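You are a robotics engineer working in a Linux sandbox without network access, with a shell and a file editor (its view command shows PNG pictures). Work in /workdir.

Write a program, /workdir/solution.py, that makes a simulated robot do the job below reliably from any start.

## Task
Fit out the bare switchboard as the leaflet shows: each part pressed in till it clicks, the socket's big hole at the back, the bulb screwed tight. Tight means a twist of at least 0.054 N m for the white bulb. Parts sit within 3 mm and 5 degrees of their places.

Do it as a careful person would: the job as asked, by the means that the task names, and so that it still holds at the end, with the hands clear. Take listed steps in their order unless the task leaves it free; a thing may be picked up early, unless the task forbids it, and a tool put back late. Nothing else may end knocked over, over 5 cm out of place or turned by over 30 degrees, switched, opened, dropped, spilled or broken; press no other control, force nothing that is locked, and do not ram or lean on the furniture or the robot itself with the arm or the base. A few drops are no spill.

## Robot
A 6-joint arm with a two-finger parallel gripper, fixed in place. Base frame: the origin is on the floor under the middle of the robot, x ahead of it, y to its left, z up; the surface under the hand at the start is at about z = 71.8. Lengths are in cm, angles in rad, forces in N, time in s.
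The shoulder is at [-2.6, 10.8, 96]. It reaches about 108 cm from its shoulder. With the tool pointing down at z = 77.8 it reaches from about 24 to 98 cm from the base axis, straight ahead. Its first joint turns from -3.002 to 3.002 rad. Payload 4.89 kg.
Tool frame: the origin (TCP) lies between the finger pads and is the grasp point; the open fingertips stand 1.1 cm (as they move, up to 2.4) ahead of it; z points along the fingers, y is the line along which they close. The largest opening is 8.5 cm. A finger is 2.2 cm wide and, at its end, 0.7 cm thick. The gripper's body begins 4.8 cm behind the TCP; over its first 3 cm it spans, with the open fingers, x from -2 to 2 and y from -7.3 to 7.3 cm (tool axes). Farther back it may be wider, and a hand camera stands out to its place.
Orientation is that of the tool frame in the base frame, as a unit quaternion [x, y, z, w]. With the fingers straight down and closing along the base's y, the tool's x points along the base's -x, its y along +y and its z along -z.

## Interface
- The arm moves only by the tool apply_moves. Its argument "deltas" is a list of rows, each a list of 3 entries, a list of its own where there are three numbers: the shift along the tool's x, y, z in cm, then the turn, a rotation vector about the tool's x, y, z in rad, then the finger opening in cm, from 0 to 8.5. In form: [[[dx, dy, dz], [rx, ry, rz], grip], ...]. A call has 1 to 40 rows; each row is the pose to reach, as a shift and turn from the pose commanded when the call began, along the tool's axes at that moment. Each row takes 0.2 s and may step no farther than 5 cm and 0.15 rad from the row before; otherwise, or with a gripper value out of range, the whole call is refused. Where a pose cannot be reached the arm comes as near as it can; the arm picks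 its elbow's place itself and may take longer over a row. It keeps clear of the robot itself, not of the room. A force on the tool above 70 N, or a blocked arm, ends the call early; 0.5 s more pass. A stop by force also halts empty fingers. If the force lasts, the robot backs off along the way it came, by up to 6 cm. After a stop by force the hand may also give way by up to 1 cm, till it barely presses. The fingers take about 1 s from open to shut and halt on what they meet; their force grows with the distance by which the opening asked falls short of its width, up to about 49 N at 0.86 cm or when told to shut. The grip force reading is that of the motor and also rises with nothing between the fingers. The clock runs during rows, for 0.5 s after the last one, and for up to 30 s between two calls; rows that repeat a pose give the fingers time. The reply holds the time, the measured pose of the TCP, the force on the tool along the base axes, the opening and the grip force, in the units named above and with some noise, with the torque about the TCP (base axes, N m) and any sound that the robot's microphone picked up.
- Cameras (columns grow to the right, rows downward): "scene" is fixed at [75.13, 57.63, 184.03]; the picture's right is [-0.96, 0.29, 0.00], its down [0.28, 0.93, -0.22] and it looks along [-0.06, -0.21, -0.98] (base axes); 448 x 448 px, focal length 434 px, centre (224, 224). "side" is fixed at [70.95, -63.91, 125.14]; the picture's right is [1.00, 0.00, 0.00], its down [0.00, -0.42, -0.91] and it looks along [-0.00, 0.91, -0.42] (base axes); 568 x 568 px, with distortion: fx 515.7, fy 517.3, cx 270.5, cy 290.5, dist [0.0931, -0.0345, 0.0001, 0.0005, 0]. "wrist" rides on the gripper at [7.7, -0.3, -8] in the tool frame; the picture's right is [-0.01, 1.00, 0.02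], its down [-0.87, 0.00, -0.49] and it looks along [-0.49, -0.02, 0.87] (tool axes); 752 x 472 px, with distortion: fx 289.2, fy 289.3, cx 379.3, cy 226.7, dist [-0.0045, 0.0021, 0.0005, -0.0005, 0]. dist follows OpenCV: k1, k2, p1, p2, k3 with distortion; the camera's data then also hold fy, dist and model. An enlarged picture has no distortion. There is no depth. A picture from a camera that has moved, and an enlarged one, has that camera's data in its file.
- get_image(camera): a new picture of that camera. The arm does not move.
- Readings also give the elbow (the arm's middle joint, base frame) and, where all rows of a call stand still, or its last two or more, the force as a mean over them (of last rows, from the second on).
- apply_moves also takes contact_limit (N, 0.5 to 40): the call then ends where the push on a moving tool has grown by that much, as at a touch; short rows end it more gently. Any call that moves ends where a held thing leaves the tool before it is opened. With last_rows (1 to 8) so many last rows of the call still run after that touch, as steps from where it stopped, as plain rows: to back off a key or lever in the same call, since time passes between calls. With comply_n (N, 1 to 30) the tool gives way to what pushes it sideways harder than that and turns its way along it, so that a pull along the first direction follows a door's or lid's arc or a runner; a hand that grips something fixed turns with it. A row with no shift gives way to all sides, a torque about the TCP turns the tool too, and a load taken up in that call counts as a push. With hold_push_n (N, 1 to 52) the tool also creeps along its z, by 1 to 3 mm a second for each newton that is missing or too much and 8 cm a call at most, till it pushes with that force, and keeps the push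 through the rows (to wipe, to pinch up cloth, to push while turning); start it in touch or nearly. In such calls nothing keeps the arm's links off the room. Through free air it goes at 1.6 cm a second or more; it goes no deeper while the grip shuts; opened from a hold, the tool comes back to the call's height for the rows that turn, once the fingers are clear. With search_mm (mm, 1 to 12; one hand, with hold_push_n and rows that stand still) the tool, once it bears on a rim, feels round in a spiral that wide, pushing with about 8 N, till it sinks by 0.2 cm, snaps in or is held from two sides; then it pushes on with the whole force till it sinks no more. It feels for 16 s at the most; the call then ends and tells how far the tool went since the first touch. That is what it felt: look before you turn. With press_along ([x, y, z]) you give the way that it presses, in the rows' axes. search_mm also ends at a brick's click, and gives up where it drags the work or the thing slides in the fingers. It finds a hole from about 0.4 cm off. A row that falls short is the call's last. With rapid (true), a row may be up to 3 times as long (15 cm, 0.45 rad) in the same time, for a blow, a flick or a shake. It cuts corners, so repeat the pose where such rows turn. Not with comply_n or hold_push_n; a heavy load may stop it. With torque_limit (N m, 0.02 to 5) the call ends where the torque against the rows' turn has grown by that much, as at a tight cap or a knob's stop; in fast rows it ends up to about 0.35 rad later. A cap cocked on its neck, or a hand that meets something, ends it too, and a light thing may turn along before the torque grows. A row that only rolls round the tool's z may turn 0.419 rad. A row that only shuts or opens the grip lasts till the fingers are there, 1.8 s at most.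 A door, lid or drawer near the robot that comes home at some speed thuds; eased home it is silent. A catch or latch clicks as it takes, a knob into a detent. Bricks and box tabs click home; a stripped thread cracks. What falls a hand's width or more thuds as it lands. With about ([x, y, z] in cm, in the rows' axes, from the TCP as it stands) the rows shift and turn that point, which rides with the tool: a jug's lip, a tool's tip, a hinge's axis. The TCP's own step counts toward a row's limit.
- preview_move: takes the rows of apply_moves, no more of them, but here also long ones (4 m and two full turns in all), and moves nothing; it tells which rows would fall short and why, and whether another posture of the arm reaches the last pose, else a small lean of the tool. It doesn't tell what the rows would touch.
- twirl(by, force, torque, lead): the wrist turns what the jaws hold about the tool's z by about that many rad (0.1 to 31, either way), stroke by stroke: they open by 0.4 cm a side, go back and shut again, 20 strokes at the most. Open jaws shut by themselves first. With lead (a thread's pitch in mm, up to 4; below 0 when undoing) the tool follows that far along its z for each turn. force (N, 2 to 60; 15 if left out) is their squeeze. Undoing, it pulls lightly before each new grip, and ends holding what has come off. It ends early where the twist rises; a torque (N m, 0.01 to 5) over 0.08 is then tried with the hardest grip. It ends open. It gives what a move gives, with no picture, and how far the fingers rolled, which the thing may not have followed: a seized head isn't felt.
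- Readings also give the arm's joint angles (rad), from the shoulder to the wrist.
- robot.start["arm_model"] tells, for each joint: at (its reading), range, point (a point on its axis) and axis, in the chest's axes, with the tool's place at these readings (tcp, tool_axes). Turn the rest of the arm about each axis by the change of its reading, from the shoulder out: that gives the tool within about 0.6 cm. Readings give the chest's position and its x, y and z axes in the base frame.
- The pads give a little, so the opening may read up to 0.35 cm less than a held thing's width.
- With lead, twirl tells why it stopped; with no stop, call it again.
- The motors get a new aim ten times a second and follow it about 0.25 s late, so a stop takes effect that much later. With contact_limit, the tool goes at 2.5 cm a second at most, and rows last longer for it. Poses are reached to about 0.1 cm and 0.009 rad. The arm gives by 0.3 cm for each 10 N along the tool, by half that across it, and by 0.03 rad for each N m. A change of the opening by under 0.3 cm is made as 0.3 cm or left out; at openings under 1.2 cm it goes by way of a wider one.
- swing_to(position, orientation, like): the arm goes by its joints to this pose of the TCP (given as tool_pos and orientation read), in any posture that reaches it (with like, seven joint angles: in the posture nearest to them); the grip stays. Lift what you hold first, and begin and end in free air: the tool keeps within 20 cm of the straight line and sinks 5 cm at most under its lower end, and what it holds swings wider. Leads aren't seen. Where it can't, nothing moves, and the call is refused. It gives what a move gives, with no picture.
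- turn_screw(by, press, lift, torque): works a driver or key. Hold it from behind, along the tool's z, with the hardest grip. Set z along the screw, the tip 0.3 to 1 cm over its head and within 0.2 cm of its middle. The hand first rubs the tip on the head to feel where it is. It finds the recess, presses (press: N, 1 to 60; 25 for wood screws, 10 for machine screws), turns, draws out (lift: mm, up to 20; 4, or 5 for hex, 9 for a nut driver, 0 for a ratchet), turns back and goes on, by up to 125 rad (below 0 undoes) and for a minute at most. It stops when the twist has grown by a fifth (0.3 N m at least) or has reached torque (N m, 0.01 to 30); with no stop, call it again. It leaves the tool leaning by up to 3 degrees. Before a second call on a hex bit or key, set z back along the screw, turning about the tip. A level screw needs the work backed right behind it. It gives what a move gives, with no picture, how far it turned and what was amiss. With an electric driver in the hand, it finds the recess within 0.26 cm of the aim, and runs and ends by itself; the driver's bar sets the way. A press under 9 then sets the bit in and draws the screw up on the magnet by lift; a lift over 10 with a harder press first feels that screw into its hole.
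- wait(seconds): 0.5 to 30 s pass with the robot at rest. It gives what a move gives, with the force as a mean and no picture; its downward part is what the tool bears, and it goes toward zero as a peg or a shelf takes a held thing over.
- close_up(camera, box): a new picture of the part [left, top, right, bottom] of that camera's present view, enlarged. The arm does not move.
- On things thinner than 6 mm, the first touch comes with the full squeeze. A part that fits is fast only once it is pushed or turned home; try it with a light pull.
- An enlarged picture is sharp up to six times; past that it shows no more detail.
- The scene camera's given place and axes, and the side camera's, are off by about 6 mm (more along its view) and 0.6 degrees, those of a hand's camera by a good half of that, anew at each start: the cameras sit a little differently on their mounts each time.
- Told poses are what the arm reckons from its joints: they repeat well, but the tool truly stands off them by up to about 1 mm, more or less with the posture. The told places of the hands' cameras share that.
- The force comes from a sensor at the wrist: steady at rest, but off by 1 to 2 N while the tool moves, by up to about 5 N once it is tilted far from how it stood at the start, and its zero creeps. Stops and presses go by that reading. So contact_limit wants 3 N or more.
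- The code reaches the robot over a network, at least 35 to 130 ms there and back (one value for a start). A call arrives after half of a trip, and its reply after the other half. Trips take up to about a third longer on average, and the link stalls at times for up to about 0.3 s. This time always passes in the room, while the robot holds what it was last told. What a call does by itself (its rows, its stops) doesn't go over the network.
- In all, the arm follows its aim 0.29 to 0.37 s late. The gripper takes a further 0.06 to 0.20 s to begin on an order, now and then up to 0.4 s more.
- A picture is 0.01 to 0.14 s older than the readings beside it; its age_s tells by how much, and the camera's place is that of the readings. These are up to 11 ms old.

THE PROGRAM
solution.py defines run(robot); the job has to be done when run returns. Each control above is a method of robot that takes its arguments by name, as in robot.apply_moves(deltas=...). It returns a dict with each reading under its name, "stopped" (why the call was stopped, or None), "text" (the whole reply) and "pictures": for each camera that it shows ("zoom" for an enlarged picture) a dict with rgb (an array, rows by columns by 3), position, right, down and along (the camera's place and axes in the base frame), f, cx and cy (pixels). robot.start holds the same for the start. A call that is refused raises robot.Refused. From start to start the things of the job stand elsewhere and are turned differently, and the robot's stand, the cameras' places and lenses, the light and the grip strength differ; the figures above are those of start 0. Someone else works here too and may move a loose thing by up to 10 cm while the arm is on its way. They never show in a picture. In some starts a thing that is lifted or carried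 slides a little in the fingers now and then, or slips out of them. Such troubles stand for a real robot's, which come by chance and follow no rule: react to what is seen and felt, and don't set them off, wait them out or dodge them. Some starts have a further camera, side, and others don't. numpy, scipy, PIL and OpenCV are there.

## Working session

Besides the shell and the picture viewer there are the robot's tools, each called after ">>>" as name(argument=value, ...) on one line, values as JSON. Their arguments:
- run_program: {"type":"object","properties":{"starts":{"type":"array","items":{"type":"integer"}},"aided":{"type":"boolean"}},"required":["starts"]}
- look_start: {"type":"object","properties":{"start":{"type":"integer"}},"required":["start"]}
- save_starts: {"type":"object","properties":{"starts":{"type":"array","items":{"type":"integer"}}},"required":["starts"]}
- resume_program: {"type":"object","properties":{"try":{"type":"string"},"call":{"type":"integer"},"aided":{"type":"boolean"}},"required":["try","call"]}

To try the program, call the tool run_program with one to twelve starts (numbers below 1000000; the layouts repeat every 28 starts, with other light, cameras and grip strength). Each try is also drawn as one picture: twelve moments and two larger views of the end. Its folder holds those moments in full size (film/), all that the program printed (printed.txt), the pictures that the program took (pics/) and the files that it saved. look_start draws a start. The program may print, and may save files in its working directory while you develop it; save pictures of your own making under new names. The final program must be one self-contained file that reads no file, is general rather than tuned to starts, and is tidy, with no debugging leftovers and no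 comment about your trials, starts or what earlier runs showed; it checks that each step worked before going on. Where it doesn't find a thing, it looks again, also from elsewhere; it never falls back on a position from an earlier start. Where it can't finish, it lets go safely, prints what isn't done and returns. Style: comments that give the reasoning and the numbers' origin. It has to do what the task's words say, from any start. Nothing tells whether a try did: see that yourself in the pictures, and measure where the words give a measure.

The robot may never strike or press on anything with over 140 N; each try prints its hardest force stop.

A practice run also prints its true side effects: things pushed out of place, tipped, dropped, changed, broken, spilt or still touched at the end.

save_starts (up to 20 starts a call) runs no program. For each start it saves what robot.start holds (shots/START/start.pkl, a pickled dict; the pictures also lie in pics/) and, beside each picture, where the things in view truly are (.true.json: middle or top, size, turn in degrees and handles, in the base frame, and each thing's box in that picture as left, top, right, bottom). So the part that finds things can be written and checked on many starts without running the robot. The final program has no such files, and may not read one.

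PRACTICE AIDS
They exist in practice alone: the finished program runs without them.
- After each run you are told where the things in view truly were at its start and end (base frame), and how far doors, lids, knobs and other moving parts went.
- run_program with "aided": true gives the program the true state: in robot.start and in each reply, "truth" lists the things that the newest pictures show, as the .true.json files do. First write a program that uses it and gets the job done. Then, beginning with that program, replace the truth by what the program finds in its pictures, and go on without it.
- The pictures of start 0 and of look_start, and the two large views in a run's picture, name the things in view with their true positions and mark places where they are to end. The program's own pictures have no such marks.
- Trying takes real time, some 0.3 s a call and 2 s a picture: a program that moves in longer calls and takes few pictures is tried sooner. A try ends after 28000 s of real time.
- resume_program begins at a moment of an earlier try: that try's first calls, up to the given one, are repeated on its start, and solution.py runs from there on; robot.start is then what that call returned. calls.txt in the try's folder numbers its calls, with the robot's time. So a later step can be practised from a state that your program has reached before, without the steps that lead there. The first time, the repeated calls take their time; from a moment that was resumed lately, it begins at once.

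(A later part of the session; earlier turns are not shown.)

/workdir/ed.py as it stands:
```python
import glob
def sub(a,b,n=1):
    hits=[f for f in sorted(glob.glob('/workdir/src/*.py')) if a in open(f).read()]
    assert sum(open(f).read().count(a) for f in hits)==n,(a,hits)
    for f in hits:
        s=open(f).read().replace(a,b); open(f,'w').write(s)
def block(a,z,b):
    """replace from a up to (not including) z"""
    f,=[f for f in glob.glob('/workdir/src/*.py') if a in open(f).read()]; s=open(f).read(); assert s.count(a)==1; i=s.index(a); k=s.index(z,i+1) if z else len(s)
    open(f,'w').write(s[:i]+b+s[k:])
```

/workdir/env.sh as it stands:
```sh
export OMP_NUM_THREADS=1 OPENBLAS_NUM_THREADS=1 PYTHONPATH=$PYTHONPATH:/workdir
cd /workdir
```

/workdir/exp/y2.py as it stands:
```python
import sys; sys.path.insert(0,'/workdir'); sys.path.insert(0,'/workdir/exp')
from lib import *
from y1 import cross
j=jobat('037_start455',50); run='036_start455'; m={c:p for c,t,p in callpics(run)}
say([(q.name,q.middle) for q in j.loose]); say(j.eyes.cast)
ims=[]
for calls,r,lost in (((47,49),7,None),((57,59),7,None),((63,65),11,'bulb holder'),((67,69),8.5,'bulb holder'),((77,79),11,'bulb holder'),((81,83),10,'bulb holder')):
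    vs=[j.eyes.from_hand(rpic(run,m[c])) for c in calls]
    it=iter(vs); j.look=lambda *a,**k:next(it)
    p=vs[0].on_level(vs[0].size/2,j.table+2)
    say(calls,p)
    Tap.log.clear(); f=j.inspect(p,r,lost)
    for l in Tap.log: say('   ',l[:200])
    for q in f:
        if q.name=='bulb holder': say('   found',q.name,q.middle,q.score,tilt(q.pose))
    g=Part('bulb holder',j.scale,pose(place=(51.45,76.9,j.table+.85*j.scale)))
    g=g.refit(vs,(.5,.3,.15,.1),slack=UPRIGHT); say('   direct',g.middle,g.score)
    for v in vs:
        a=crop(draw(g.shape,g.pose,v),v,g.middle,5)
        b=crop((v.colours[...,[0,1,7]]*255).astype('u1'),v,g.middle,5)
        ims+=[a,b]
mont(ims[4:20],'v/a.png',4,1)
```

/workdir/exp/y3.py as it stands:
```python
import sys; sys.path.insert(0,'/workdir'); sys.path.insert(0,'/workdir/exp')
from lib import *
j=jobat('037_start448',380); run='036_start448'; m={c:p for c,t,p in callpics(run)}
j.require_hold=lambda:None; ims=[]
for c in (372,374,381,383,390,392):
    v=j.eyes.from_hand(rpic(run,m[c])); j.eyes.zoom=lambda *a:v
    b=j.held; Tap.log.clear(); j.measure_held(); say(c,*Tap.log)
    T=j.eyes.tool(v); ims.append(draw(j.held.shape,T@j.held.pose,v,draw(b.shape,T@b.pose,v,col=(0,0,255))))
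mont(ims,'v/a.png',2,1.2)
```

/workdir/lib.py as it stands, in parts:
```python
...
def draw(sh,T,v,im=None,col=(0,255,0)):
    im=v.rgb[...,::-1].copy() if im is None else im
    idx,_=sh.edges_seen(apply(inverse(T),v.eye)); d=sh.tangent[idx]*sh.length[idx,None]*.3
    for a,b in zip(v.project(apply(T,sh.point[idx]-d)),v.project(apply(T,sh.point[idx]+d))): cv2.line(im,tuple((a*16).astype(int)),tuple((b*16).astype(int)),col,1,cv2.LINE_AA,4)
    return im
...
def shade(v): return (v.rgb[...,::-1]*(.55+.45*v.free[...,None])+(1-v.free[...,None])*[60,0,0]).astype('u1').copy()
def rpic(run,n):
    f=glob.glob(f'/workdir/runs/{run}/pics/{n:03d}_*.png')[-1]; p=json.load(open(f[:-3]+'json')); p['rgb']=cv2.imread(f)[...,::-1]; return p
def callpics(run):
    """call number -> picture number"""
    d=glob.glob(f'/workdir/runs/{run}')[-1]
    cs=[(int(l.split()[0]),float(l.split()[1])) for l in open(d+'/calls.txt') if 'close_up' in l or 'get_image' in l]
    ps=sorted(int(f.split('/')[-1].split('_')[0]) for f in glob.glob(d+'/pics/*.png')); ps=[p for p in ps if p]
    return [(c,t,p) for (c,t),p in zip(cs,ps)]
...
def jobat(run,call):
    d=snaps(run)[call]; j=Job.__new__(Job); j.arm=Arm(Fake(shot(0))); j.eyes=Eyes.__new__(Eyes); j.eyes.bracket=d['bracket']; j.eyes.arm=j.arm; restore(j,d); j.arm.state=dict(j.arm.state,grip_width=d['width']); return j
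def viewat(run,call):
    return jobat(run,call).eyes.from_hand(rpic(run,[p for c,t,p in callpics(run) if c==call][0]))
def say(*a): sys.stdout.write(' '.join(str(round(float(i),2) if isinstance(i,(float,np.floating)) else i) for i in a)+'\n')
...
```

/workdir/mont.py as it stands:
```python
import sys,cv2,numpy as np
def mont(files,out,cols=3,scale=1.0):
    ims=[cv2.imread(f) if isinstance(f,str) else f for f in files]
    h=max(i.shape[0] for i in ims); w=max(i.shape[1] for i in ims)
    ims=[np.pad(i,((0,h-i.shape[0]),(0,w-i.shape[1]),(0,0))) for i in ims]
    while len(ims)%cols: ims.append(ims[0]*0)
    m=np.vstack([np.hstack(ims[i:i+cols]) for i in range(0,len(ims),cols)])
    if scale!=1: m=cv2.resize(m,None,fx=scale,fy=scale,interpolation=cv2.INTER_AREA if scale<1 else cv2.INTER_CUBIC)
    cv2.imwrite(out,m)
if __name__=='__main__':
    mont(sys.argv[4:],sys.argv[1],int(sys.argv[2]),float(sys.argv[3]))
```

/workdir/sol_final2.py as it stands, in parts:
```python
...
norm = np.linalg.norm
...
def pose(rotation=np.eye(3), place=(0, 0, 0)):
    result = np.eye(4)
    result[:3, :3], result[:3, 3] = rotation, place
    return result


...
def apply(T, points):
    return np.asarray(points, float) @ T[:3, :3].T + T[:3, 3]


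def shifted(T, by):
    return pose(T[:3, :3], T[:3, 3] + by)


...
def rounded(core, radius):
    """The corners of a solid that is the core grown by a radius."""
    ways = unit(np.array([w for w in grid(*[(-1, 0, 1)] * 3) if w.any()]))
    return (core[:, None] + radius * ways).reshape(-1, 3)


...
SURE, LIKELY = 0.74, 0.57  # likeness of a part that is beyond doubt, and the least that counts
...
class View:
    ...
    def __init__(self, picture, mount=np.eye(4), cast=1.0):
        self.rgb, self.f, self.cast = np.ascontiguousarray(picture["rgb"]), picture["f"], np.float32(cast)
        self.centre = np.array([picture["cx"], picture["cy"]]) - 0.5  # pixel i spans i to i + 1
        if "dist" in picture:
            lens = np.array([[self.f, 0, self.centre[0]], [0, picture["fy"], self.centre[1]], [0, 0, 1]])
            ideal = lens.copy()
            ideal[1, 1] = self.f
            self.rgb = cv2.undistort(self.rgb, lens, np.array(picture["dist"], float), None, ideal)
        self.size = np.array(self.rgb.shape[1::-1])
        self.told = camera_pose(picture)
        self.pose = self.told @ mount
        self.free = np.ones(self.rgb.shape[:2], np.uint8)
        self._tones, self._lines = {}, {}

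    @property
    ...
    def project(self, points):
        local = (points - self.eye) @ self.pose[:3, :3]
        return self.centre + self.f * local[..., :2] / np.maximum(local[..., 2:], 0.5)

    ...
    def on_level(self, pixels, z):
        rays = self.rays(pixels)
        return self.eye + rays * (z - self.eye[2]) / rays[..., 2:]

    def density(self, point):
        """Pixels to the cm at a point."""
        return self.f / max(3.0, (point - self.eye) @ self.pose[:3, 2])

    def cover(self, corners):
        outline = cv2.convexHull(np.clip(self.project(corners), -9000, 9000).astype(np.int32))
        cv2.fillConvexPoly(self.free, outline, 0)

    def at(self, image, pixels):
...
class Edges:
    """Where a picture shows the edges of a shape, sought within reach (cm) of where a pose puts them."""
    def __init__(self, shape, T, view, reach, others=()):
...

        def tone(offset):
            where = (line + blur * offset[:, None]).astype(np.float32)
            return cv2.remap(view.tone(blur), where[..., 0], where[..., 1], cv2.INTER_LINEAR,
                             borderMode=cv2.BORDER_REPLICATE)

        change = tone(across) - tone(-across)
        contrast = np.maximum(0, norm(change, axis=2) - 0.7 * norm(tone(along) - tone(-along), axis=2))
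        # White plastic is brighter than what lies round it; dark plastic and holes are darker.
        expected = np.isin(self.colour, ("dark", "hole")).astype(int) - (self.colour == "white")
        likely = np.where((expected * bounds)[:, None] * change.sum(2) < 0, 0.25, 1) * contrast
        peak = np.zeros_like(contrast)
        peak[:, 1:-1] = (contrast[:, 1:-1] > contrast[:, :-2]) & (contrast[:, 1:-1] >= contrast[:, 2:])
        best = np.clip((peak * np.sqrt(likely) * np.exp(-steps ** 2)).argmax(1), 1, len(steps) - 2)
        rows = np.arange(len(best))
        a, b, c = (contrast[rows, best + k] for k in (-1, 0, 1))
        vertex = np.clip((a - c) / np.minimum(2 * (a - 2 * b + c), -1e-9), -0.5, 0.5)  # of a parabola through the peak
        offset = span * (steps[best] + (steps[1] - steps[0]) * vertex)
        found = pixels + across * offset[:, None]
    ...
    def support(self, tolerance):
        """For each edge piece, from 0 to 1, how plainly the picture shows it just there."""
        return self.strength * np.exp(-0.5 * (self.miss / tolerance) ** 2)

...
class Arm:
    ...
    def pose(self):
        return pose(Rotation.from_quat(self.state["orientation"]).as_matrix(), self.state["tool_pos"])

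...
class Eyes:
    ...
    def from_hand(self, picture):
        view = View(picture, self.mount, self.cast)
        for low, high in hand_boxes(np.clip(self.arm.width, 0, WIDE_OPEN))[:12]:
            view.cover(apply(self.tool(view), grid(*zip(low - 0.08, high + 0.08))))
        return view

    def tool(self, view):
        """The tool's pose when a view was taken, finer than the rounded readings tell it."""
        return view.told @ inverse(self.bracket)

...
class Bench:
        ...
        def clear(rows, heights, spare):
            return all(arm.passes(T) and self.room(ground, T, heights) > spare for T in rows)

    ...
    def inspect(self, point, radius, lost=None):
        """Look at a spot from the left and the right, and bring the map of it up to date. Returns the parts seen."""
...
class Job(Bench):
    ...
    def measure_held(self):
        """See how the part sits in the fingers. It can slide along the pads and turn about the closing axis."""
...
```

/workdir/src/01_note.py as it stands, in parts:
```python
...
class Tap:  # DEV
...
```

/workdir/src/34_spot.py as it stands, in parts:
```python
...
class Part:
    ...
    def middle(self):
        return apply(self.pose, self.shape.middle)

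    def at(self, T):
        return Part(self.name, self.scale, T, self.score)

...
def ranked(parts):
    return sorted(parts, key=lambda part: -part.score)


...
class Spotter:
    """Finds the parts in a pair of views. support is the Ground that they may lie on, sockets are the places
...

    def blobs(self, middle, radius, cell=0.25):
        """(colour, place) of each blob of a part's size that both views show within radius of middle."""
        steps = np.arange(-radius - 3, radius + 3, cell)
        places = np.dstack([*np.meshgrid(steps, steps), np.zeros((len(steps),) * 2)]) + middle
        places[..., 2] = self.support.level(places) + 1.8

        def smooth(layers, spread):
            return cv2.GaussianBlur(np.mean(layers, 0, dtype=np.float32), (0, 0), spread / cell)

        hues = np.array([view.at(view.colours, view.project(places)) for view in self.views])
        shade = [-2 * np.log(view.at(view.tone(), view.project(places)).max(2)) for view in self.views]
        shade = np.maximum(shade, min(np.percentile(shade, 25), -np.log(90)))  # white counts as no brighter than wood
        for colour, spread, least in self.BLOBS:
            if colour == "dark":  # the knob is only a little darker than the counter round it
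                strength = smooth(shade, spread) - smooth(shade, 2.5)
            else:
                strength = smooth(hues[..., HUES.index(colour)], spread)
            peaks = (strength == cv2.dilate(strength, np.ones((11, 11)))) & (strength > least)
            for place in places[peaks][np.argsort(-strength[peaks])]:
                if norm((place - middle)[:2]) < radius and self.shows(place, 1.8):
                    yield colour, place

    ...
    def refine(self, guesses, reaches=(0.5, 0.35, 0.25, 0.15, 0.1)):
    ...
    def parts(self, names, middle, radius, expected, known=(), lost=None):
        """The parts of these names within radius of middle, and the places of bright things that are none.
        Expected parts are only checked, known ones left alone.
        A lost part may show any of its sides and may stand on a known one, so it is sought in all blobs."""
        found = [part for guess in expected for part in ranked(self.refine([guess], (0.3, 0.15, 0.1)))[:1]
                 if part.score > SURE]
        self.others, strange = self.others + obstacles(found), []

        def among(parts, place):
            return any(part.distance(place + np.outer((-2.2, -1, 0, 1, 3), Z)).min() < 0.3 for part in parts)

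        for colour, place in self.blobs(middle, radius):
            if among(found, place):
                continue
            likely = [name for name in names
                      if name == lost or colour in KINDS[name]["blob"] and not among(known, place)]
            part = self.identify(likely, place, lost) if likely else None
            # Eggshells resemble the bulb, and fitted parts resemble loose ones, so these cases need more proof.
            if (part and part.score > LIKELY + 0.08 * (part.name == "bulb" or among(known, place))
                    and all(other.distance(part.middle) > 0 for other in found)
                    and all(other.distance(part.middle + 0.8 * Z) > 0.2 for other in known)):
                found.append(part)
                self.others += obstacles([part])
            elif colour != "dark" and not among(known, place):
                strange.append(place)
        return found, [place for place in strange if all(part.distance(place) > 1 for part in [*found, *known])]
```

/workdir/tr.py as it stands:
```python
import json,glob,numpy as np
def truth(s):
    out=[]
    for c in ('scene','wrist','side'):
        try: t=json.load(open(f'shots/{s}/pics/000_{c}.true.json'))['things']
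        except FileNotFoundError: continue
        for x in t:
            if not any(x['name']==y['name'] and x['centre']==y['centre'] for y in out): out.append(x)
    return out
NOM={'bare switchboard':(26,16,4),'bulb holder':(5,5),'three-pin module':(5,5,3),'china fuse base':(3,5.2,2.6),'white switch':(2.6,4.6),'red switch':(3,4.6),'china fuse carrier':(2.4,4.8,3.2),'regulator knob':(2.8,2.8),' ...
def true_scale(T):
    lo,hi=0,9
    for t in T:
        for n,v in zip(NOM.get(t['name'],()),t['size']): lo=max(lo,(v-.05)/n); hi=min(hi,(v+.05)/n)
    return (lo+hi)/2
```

View /workdir/v/a.png

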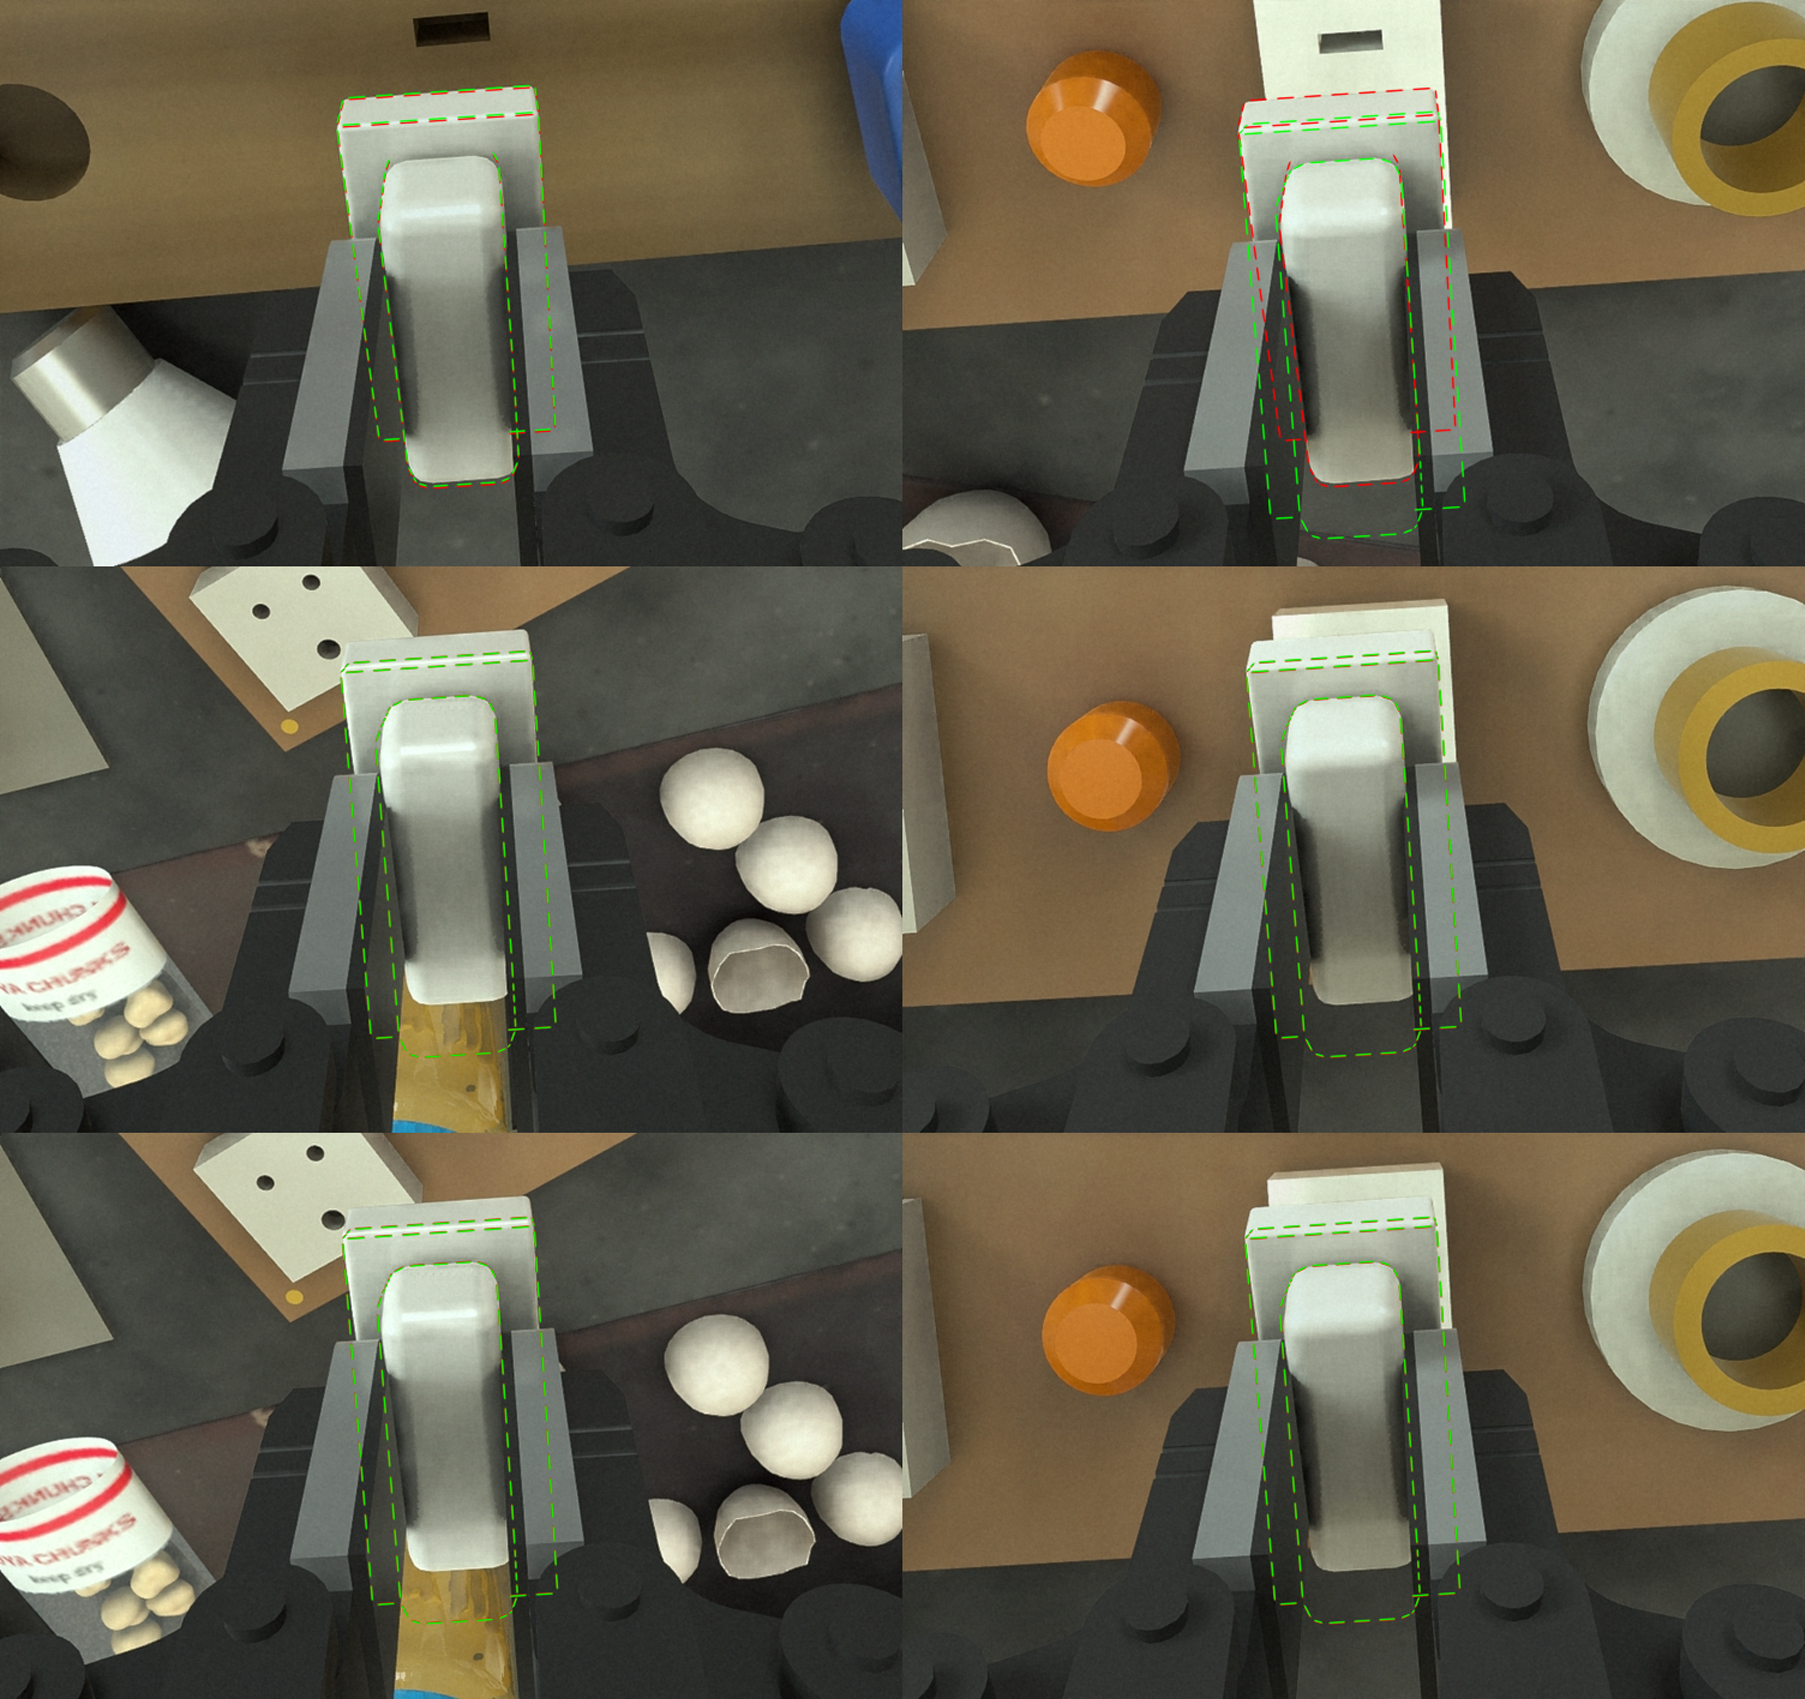

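```bash
cd /workdir && . ./env.sh && cp -r src /tmp/src_035
python3 - <<'E'
from ed import *
sub('''    def cover(self, corners):
        outline = cv2.convexHull(np.clip(self.project(corners), -9000, 9000).astype(np.int32))
        cv2.fillConvexPoly(self.free, outline, 0)
''','''    def without(self, solids):
        """The mask of the free pixels, less those that show one of these convex solids."""
        mask = self.free.copy()
        for corners in solids:
            cv2.fillConvexPoly(mask, cv2.convexHull(np.clip(self.project(corners), -9000, 9000).astype(np.int32)), 0)
        return mask

    def cover(self, corners):
        self.free = self.without([corners])
''')
sub('''    def blobs(self, middle, radius, cell=0.25):
        """(colour, place) of each blob of a part's size that both views show within radius of middle."""
''','''    def blobs(self, middle, radius, besides=(), cell=0.25):
        """(colour, place) of each blob of a part's size that both views show within radius of middle,
        besides these parts."""
''')
sub('''        hues = np.array([view.at(view.colours, view.project(places)) for view in self.views])
''','''        told = [apply(part.pose, rounded(corners, 0.25)) for part in besides for corners in part.shape.solids]
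        hues = np.array([view.at(view.colours * view.without(told)[..., None], view.project(places))
                         for view in self.views])
''')
sub('''        found = [part for guess in expected for part in ranked(self.refine([guess], (0.3, 0.15, 0.1)))[:1]
                 if part.score > SURE]
''','''        checked = [ranked(self.refine([guess], (0.3, 0.15, 0.1)))[0] for guess in expected]
        found = [part for part in checked if part.score > SURE]
''')
sub('''        for colour, place in self.blobs(middle, radius):
            if among(found, place):
''','''        def leads():
            first = list(self.blobs(middle, radius))
            yield from first
            yield from ((part.kind["blob"][0], part.middle) for part in checked if part.score > LIKELY)
            # A faint blob, such as the holder's thin rim, makes no peak beside a strong one till that is left out.
            for colour, place in self.blobs(middle, radius, [*found, *known]):
                if all(colour != other or norm(place - tried) > 1 for other, tried in first):
                    yield colour, place

        for colour, place in leads():
            if among(found, place):
''')
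E
python3 exp/y2.py; grep -n -B3 -A42 "def parts" src/34_spot.py | tail -45
```

```text
[('bulb holder', array([51.39, 80.  , 75.31])), ('red switch', array([63.85, 56.61, 74.87])), ('pilot lamp', array([50.26, 62.37, 74.21])), ('white switch', array([38.73, 69.5 , 74.66])), ('white switch', array([55.29, 50.1 , 74.96])), ('fuse carrier', array([62.44, 50.21, 74.44])), ('adaptor', array([57.98, 73.26, 75.08])), ('socket', array([46.88, 72.23, 74.79])), ('regulator', array([53.12, 68.34, 74.97])), ('bulb', array([68.96, 61.23, 77.04])), ('fuse base', array([60.4 , 60.96, 74.62])), ('knob', array([68.74, 69.4 , 73.81]))]
[1.09 0.99 0.92]
(47, 49) [51.9  80.4  74.34]
    0     seen [('bulb holder', 0.94, 0)] 0
   found bulb holder [51.39 80.   75.31] 0.94 0.0
   direct [51.49 77.01 75.32] 0.02
(57, 59) [51.56 80.41 74.34]
    0     seen [] 0
   direct [51.43 76.93 75.35] 0.83
(63, 65) [51.66 79.67 74.34]
    0     seen [('adaptor', 0.88, 0), ('bulb holder', 0.8, 0)] 3
   found bulb holder [51.48 76.95 75.31] 0.8 0.0
   direct [51.48 76.95 75.31] 0.8
(67, 69) [51.76 77.21 74.34]
    0     seen [('adaptor', 0.82, 0), ('bulb holder', 0.75, 0)] 4
   found bulb holder [51.5  76.99 75.35] 0.75 0.0
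   direct [51.5  76.98 75.35] 0.77
(77, 79) [55.6  64.63 74.34]
    0     seen [('adaptor', 0.85, 0), ('bulb holder', 0.77, 0), ('red switch', 0.75, 0), ('socket', 0.75, 0), ('regulator', 0.74, 0), ('bulb', 0.8, 0), ('fuse base', 0.74, 0), ('pilot lamp', 0.71, 89)] 4
   found bulb holder [51.59 77.   75.35] 0.77 0.0
   direct [51.58 77.   75.35] 0.8
(81, 83) [51.83 77.12 74.34]
    0     seen [('adaptor', 0.89, 0), ('bulb holder', 0.85, 0)] 6
   found bulb holder [51.49 76.93 75.36] 0.85 0.0
   direct [51.48 76.92 75.36] 0.85
180-                 for angle in np.radians(best.kind.get("twins", ()))]
181-        return ranked([best] + self.refine(twins))[0]
182-
183:    def parts(self, names, middle, radius, expected, known=(), lost=None):
184-        """The parts of these names within radius of middle, and the places of bright things that are none.
185-        Expected parts are only checked, known ones left alone.
186-        A lost part may show any of its sides and may stand on a known one, so it is sought in all blobs."""
187-        checked = [ranked(self.refine([guess], (0.3, 0.15, 0.1)))[0] for guess in expected]
188-        found = [part for part in checked if part.score > SURE]
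189-        self.others, strange = self.others + obstacles(found), []
190-
191-        def among(parts, place):
192-            return any(part.distance(place + np.outer((-2.2, -1, 0, 1, 3), Z)).min() < 0.3 for part in parts)
193-
194-        def leads():
195-            first = list(self.blobs(middle, radius))
196-            yield from first
197-            yield from ((part.kind["blob"][0], part.middle) for part in checked if part.score > LIKELY)
198-            # A faint blob, such as the holder's thin rim, makes no peak beside a strong one till that is left out.
199-            for colour, place in self.blobs(middle, radius, [*found, *known]):
200-                if all(colour != other or norm(place - tried) > 1 for other, tried in first):
201-                    yield colour, place
202-
203-        for colour, place in leads():
204-            if among(found, place):
205-                continue
206-            likely = [name for name in names
207-                      if name == lost or colour in KINDS[name]["blob"] and not among(known, place)]
208-            part = self.identify(likely, place, lost) if likely else None
209-            # Eggshells resemble the bulb, and fitted parts resemble loose ones, so these cases need more proof.
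210-            if (part and part.score > LIKELY + 0.08 * (part.name == "bulb" or among(known, place))
211-                    and all(other.distance(part.middle) > 0 for other in found)
212-                    and all(other.distance(part.middle + 0.8 * Z) > 0.2 for other in known)):
213-                found.append(part)
214-                self.others += obstacles([part])
215-            elif colour != "dark" and not among(known, place):
216-                strange.append(place)
217-        return found, [place for place in strange if all(part.distance(place) > 1 for part in [*found, *known])]
218-
219-
```

```bash
cd /workdir && . ./env.sh && ls runs/*/snaps.pkl | wc -l; ls runs/*/snaps.pkl | cut -d_ -f1 | uniq -c; cat exp/k3.py | head -40; df -h . | tail -1
```

```text
166
     10 runs/013
     12 runs/014
     12 runs/015
     10 runs/017
      1 runs/019
      1 runs/020
      1 runs/021
     12 runs/022
     12 runs/023
     12 runs/024
     12 runs/025
      1 runs/026
      1 runs/027
     12 runs/028
      1 runs/029
     12 runs/030
     12 runs/031
     12 runs/032
     12 runs/033
      6 runs/035
      2 runs/037
exec(open('lib.py').read())
import os
# replay the knob's last inspection in earlier runs, without expecting it
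for r in sorted(glob.glob('runs/03[013]*'))[int(sys.argv[1])::2]:
    run=os.path.basename(r); L=open(r+'/log.txt').read().splitlines(); i=[k for k,l in enumerate(L) if '== knob' in l][0]
    l=[l for l in L[i:] if ' seen ' in l and 'knob' in l][0]; c=int(l.split()[0]); cs=[x for x,t,p in callpics(run) if x<=c][-2:]
    j=jobat(run,cs[0]); j.loose=[p for p in j.loose if p.name!='knob']; vs=[viewat(run,x) for x in cs]; it=iter(vs); j.look=lambda *a,**k:next(it)
    f=j.inspect(vs[0].on_level(vs[0].size/2,j.table+2),7)
    say(run,re.findall(r"'knob', ([^)]*)",l),[(round(float(p.score),2),round(np.degrees(tilt(p.pose)))) for p in f if p.name=='knob'])
/dev/vda        252G   15G   67G  18% /
```

```bash
cd /workdir && . ./env.sh && cat > exp/y4.py <<'E'
"""old against new Spotter.parts on logged inspections"""
exec(open('lib.py').read())
import os
old=dict(globals()); exec(compile(open('/tmp/src_035/34_spot.py').read().split('class Spotter')[1].join(['class Spotter','']),'old','exec'),old)
New,Old=Spotter,old['Spotter']
def go(run,cs,lost,cls):
    globals()['Spotter']=cls
    j=jobat(run,cs[0]); vs=[viewat(run,x) for x in cs]; it=iter(vs); j.look=lambda *a,**k:next(it)
    p=np.mean([v.on_level(v.size/2,j.table+2.5) for v in vs],0); r=vs[0].size[1]/2/vs[0].density(p); r=min((7,8.5,10,11),key=lambda x:abs(x-r))
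    t=time.process_time(); f=j.inspect(p,r,lost); return j,f,time.process_time()-t,r
import functools as ft
snaps=ft.lru_cache(1)(snaps)
for r in sorted(glob.glob('runs/03[357]*'))[int(sys.argv[1])::2]:
    run=os.path.basename(r); lost=None; T=np.zeros(2); n=0
    for l in open(r+'/log.txt'):
        if 'Looking for the' in l: lost=l.split('Looking for the ')[1].strip().rstrip('.')
        if ' plan ' in l or '==' in l: lost=None
        if ' seen [' not in l: continue
        c=int(l.split()[0]); cs=[x for x,t,p in callpics(run) if x<=c][-2:]
        (ja,fa,ta,rad),(jb,fb,tb,_)=go(run,cs,lost,Old),go(run,cs,lost,New); T+=ta,tb; n+=1
        if len(fa)!=len(fb) or len(ja.clutter)!=len(jb.clutter):
            say('  ',run,cs,rad,lost,'more',[(p.name,round(float(p.score),2),p.middle) for p in fb[len(fa):]],'clutter',len(ja.clutter),[c for c in jb.clutter if all(norm(c-d)>.01 for d in ja.clutter)])
    say(run,n,T); sys.stdout.flush()
E
(python3 exp/y4.py 0 > /tmp/y4_0.txt 2>&1 &) ; timeout 570 python3 exp/y4.py 1 > /tmp/y4_1.txt 2>&1; cat /tmp/y4_0.txt /tmp/y4_1.txt
```

```text
033_start392 16 [19.03 18.89]
033_start395 25 [101.42 101.3 ]
033_start399 21 [46.84 46.64]
033_start403 18 [28.3  28.12]
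033_start407 18 [27.62 27.38]
033_start409 21 [49.83 49.29]
   033_start393 [38, 40] 11 None more [] clutter 3 [array([58.42, 92.11, 73.47])]
033_start393 20 [66.41 67.38]
033_start398 17 [26.48 26.28]
033_start400 18 [27.04 26.95]
   033_start404 [39, 41] 11 None more [] clutter 2 [array([56.83, 98.59, 73.32])]
033_start404 18 [30.29 31.92]
033_start408 30 [116.39 119.63]
```

```bash
cd /workdir && . ./env.sh && python3 - <<'E'
from ed import *
sub('''        # White plastic is brighter than what lies round it; dark plastic and holes are darker.
        expected = np.isin(self.colour, ("dark", "hole")).astype(int) - (self.colour == "white")
''','''        # White plastic is brighter than a dull ground; dark plastic and holes are darker than any.
        expected = np.isin(self.colour, ("dark", "hole")).astype(int) - (self.colour == "white") * view.dull_ground
''')
sub('''        self._tones, self._lines = {}, {}
''','''        self.dull_ground = True
        self._tones, self._lines = {}, {}
''')
E
cat > exp/y5.py <<'E'
"""held carrier: with and without the white edges' sign"""
exec(open('lib.py').read())
import os, functools as ft
snaps=ft.lru_cache(1)(snaps)
def one(j,v,h,dull):
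    v.dull_ground=dull; j.eyes.zoom=lambda *a:v; j.require_hold=lambda:None; j.held=h; Tap.log.clear(); j.measure_held()
    return float(Tap.log[-1].split()[2]),j.held
def err(a,b): return round(float(norm(a.pose[:3,3]-b.pose[:3,3])),2)
cases=[]
j=jobat('037_start448',381); m={c:p for c,t,p in callpics('036_start448')}; cases.append(('036_448',374,j,j.eyes.from_hand(rpic('036_start448',m[374]))))
for r in sorted(glob.glob('runs/03[01357]*')):
    run=os.path.basename(r); L=open(r+'/log.txt').read().split('== fuse carrier')[1].split('== knob')[0].splitlines()
    for k,l in enumerate(L[:-1]):
        if ' held ' in l and ' board ' in L[k+1]:
            c=int(l.split()[0]); cases.append((run,c,jobat(run,c),viewat(run,c)))
for run,c,j,v in cases:
    h=j.held; out=[]
    for dull in (True,False):
        s,g=one(j,v,h,dull); out+=['|',s,err(g,h),[err(one(j,v,h.at(shifted(h.pose,-d*Z)),dull)[1],h) for d in (.25,.5)]]
    say(run,c,*out); sys.stdout.flush()
E
timeout 560 python3 exp/y5.py; cat /tmp/y4_0.txt | tail -8
```

```text
036_448 374 | 0.59 0.95 [1.06, 0.81] | 0.84 0.03 [0.14, 0.08]
030_start336 414 | 0.69 0.0 [0.24, 0.1] | 0.7 0.0 [0.24, 0.1]
030_start337 379 | 0.79 0.01 [0.24, 0.06] | 0.94 0.01 [0.24, 0.07]
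030_start338 400 | 0.83 0.02 [0.15, 0.71] | 0.83 0.02 [0.14, 0.71]
030_start339 397 | 0.41 0.45 [0.45, 0.45] | 0.44 0.45 [0.45, 0.45]
030_start340 417 | 0.73 0.0 [0.15, 0.09] | 0.73 0.0 [0.15, 0.09]
030_start341 343 | 0.89 0.01 [0.24, 0.09] | 0.88 0.01 [0.24, 0.09]
030_start342 408 | 0.81 0.01 [0.24, 0.02] | 0.88 0.01 [0.24, 0.1]
030_start343 416 | 0.9 0.0 [0.24, 0.09] | 0.93 0.0 [0.24, 0.09]
030_start344 416 | 0.82 0.01 [0.24, 0.12] | 0.82 0.01 [0.24, 0.12]
030_start345 370 | 0.72 0.01 [0.24, 0.27] | 0.75 0.01 [0.24, 0.16]
030_start346 414 | 0.86 0.01 [0.24, 0.09] | 0.86 0.01 [0.24, 0.08]
030_start353 408 | 0.72 0.02 [0.24, 0.11] | 0.72 0.02 [0.24, 0.1]
031_start347 414 | 0.77 0.0 [0.24, 0.86] | 0.9 0.01 [0.24, 0.08]
031_start348 455 | 0.76 0.0 [0.2, 0.12] | 0.76 0.0 [0.2, 0.12]
031_start349 417 | 0.68 0.01 [0.76, 0.77] | 0.88 0.0 [0.05, 0.06]
031_start350 374 | 0.75 0.02 [0.24, 0.12] | 0.75 0.02 [0.24, 0.12]
031_start351 401 | 0.65 0.0 [0.24, 0.1] | 0.76 0.01 [0.24, 0.08]
031_start352 425 | 0.73 0.02 [0.24, 0.17] | 0.71 0.01 [0.24, 1.11]
031_start354 438 | 0.78 0.0 [0.24, 0.04] | 0.94 0.0 [0.24, 0.03]
031_start355 381 | 0.83 0.01 [0.24, 0.09] | 0.83 0.01 [0.24, 0.09]
031_start356 436 | 0.74 0.01 [0.68, 0.71] | 0.74 0.01 [0.68, 0.72]
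031_start357 351 | 0.88 0.01 [0.24, 0.16] | 0.88 0.01 [0.24, 0.16]
031_start358 380 | 0.81 0.01 [0.24, 0.11] | 0.92 0.01 [0.24, 0.03]
031_start363 345 | 0.8 0.01 [0.24, 0.1] | 0.8 0.01 [0.24, 0.1]
033_start392 370 | 0.58 0.01 [0.28, 0.12] | 0.58 0.49 [0.45, 0.53]
033_start393 385 | 0.77 0.02 [0.24, 0.18] | 0.77 0.02 [0.23, 0.18]
033_start395 440 | 0.89 0.0 [0.24, 0.06] | 0.88 0.0 [0.24, 0.06]
033_start398 411 | 0.57 0.01 [0.35, 0.07] | 0.66 0.02 [0.33, 0.24]
033_start399 424 | 0.74 0.01 [0.24, 0.89] | 0.86 0.0 [0.24, 0.09]
033_start400 412 | 0.83 0.0 [0.24, 0.11] | 0.83 0.0 [0.24, 0.11]
033_start403 398 | 0.77 0.0 [0.24, 0.12] | 0.83 0.0 [0.24, 0.12]
033_start404 417 | 0.77 0.01 [0.24, 0.84] | 0.9 0.01 [0.24, 0.05]
033_start407 388 | 0.69 0.03 [0.24, 0.14] | 0.71 0.01 [0.24, 0.13]
033_start408 401 | 0.78 0.0 [0.24, 0.1] | 0.91 0.01 [0.24, 0.03]
033_start409 418 | 0.58 0.01 [0.24, 0.81] | 0.73 0.01 [0.24, 0.14]
033_start419 386 | 0.71 0.0 [0.24, 0.86] | 0.81 0.01 [0.24, 0.04]
035_start424 420 | 0.89 0.01 [0.24, 0.1] | 0.89 0.01 [0.24, 0.1]
035_start440 416 | 0.74 0.0 [0.23, 0.11] | 0.75 0.0 [0.23, 0.11]
035_start443 372 | 0.78 0.0 [0.24, 0.06] | 0.81 0.0 [0.24, 0.06]
035_start444 368 | 0.74 0.01 [0.24, 0.36] | 0.75 0.01 [0.24, 0.03]
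035_start445 408 | 0.94 0.01 [0.23, 0.05] | 0.95 0.01 [0.23, 0.05]
035_start446 437 | 0.74 0.01 [0.24, 0.81] | 0.79 0.01 [0.24, 0.81]
037_start448 382 | 0.71 0.01 [0.29, 0.76] | 0.76 0.01 [0.17, 0.17]
037_start455 388 | 0.79 0.0 [0.03, 0.04] | 0.94 0.01 [0.24, 0.05]
033_start392 16 [19.03 18.89]
033_start395 25 [101.42 101.3 ]
033_start399 21 [46.84 46.64]
033_start403 18 [28.3  28.12]
033_start407 18 [27.62 27.38]
033_start409 21 [49.83 49.29]
035_start424 19 [32.86 32.6 ]
```

```bash
cd /workdir && . ./env.sh && cat > exp/y6.py <<'E'
exec(open('lib.py').read())
ims=[]
for run,c in (('033_start392',370),('030_start339',397),('033_start398',411),('031_start356',436)):
    j=jobat(run,c); v=viewat(run,c); v.dull_ground=False; j.eyes.zoom=lambda *a:v; j.require_hold=lambda:None
    b=j.held; Tap.log.clear(); j.measure_held(); say(run,*Tap.log); T=j.eyes.tool(v)
    im=draw(j.held.shape,T@j.held.pose,v,draw(b.shape,T@b.pose,v,shade(v),col=(0,0,255))); 
    e=Edges(b.shape,T@b.pose,v,.125)
    for p,s in zip(v.project(apply(T@b.pose,e.local)),e.support(.05)): cv2.putText(im,str(min(9,int(s*10))),tuple(p.astype(int)),0,.45,(255,0,0),1)
    ims.append(im)
mont(ims,'v/a.png',2,1.2)
E
python3 exp/y6.py; ./lg 033_start392 "== fuse carrier" 14; ./lg 030_start339 "== fuse carrier" 14
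```

```text
033_start392 0     held 0.58 0.75 [-0.49 -0.   -0.03] [ 0.  -0.1 -0. ]
030_start339 0     held 0.44 0.87 [0.   0.01 0.45] [ 0.  -0.   0.1]
033_start398 0     held 0.66 0.66 [0.02 0.   0.  ] [-0. -0.  0.]
031_start356 0     held 0.74 0.74 [0.01 0.   0.  ] [ 0. -0. -0.]
356 == fuse carrier 565.1 66.96
360 seen [(fuse carrier, 0.84, 0), (adaptor, 0.97, 0), (bulb, 0.9, 76)] 0
360 plan True 0.51 [0. 0.] 1.31 2.51
362 last look 0.97 [-0.01 -0.01 -0. ]
365 grip 1.31 1.32 17.2 [0.09 0.43 0.24]
366 weight -0.59
368 held 0.73 0.73 [-0.03 0. -0.01] [ 0. 0. -0.]
370 held 0.58 0.58 [-0.01 0. -0. ] [ 0. 0. -0.]
371 board 0.96 [0.02 0.01 0.02]
374 touch 0.76 [-0. -0.04] 0.02
375 light push 0.61
376 heard: snap 599.1
376 push 20 0.07 [-2.78 -1.44 14.85] None
385 board 0.89 [-0.04 -0.03 0.05]
385 seated 0.67 [ 0.02 -0.02 0.12] [ 0. -0. -0.01]
383 == fuse carrier 606.8 73.02
387 seen [(fuse carrier, 0.83, 0), (bulb, 0.9, 0), (adaptor, 0.78, 0)] 4
387 plan True 0.57 [0. 0.] 1.39 2.14
389 last look 0.94 [-0.02 -0.04 -0. ]
392 grip 1.39 1.41 15.1 [0.22 0.13 0.27]
393 weight -0.74
395 held 0.81 0.81 [0. 0.03 0. ] [0. 0. 0.1]
397 held 0.41 0.87 [0. 0.01 0.45] [ 0. -0. 0.1]
398 board 0.95 [-0. -0.01 0.04]
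401 touch 0.97 [0.02 0.04] 0.01
402 light push 0.65
403 heard: snap 640.1
403 push 20 -0.01 [-3.13 -0.46 13.09] None
412 board 0.89 [-0.04 0.02 0. ]
412 seated 0.84 [-0. -0.03 0.05] [-0. 0. -0.]
```

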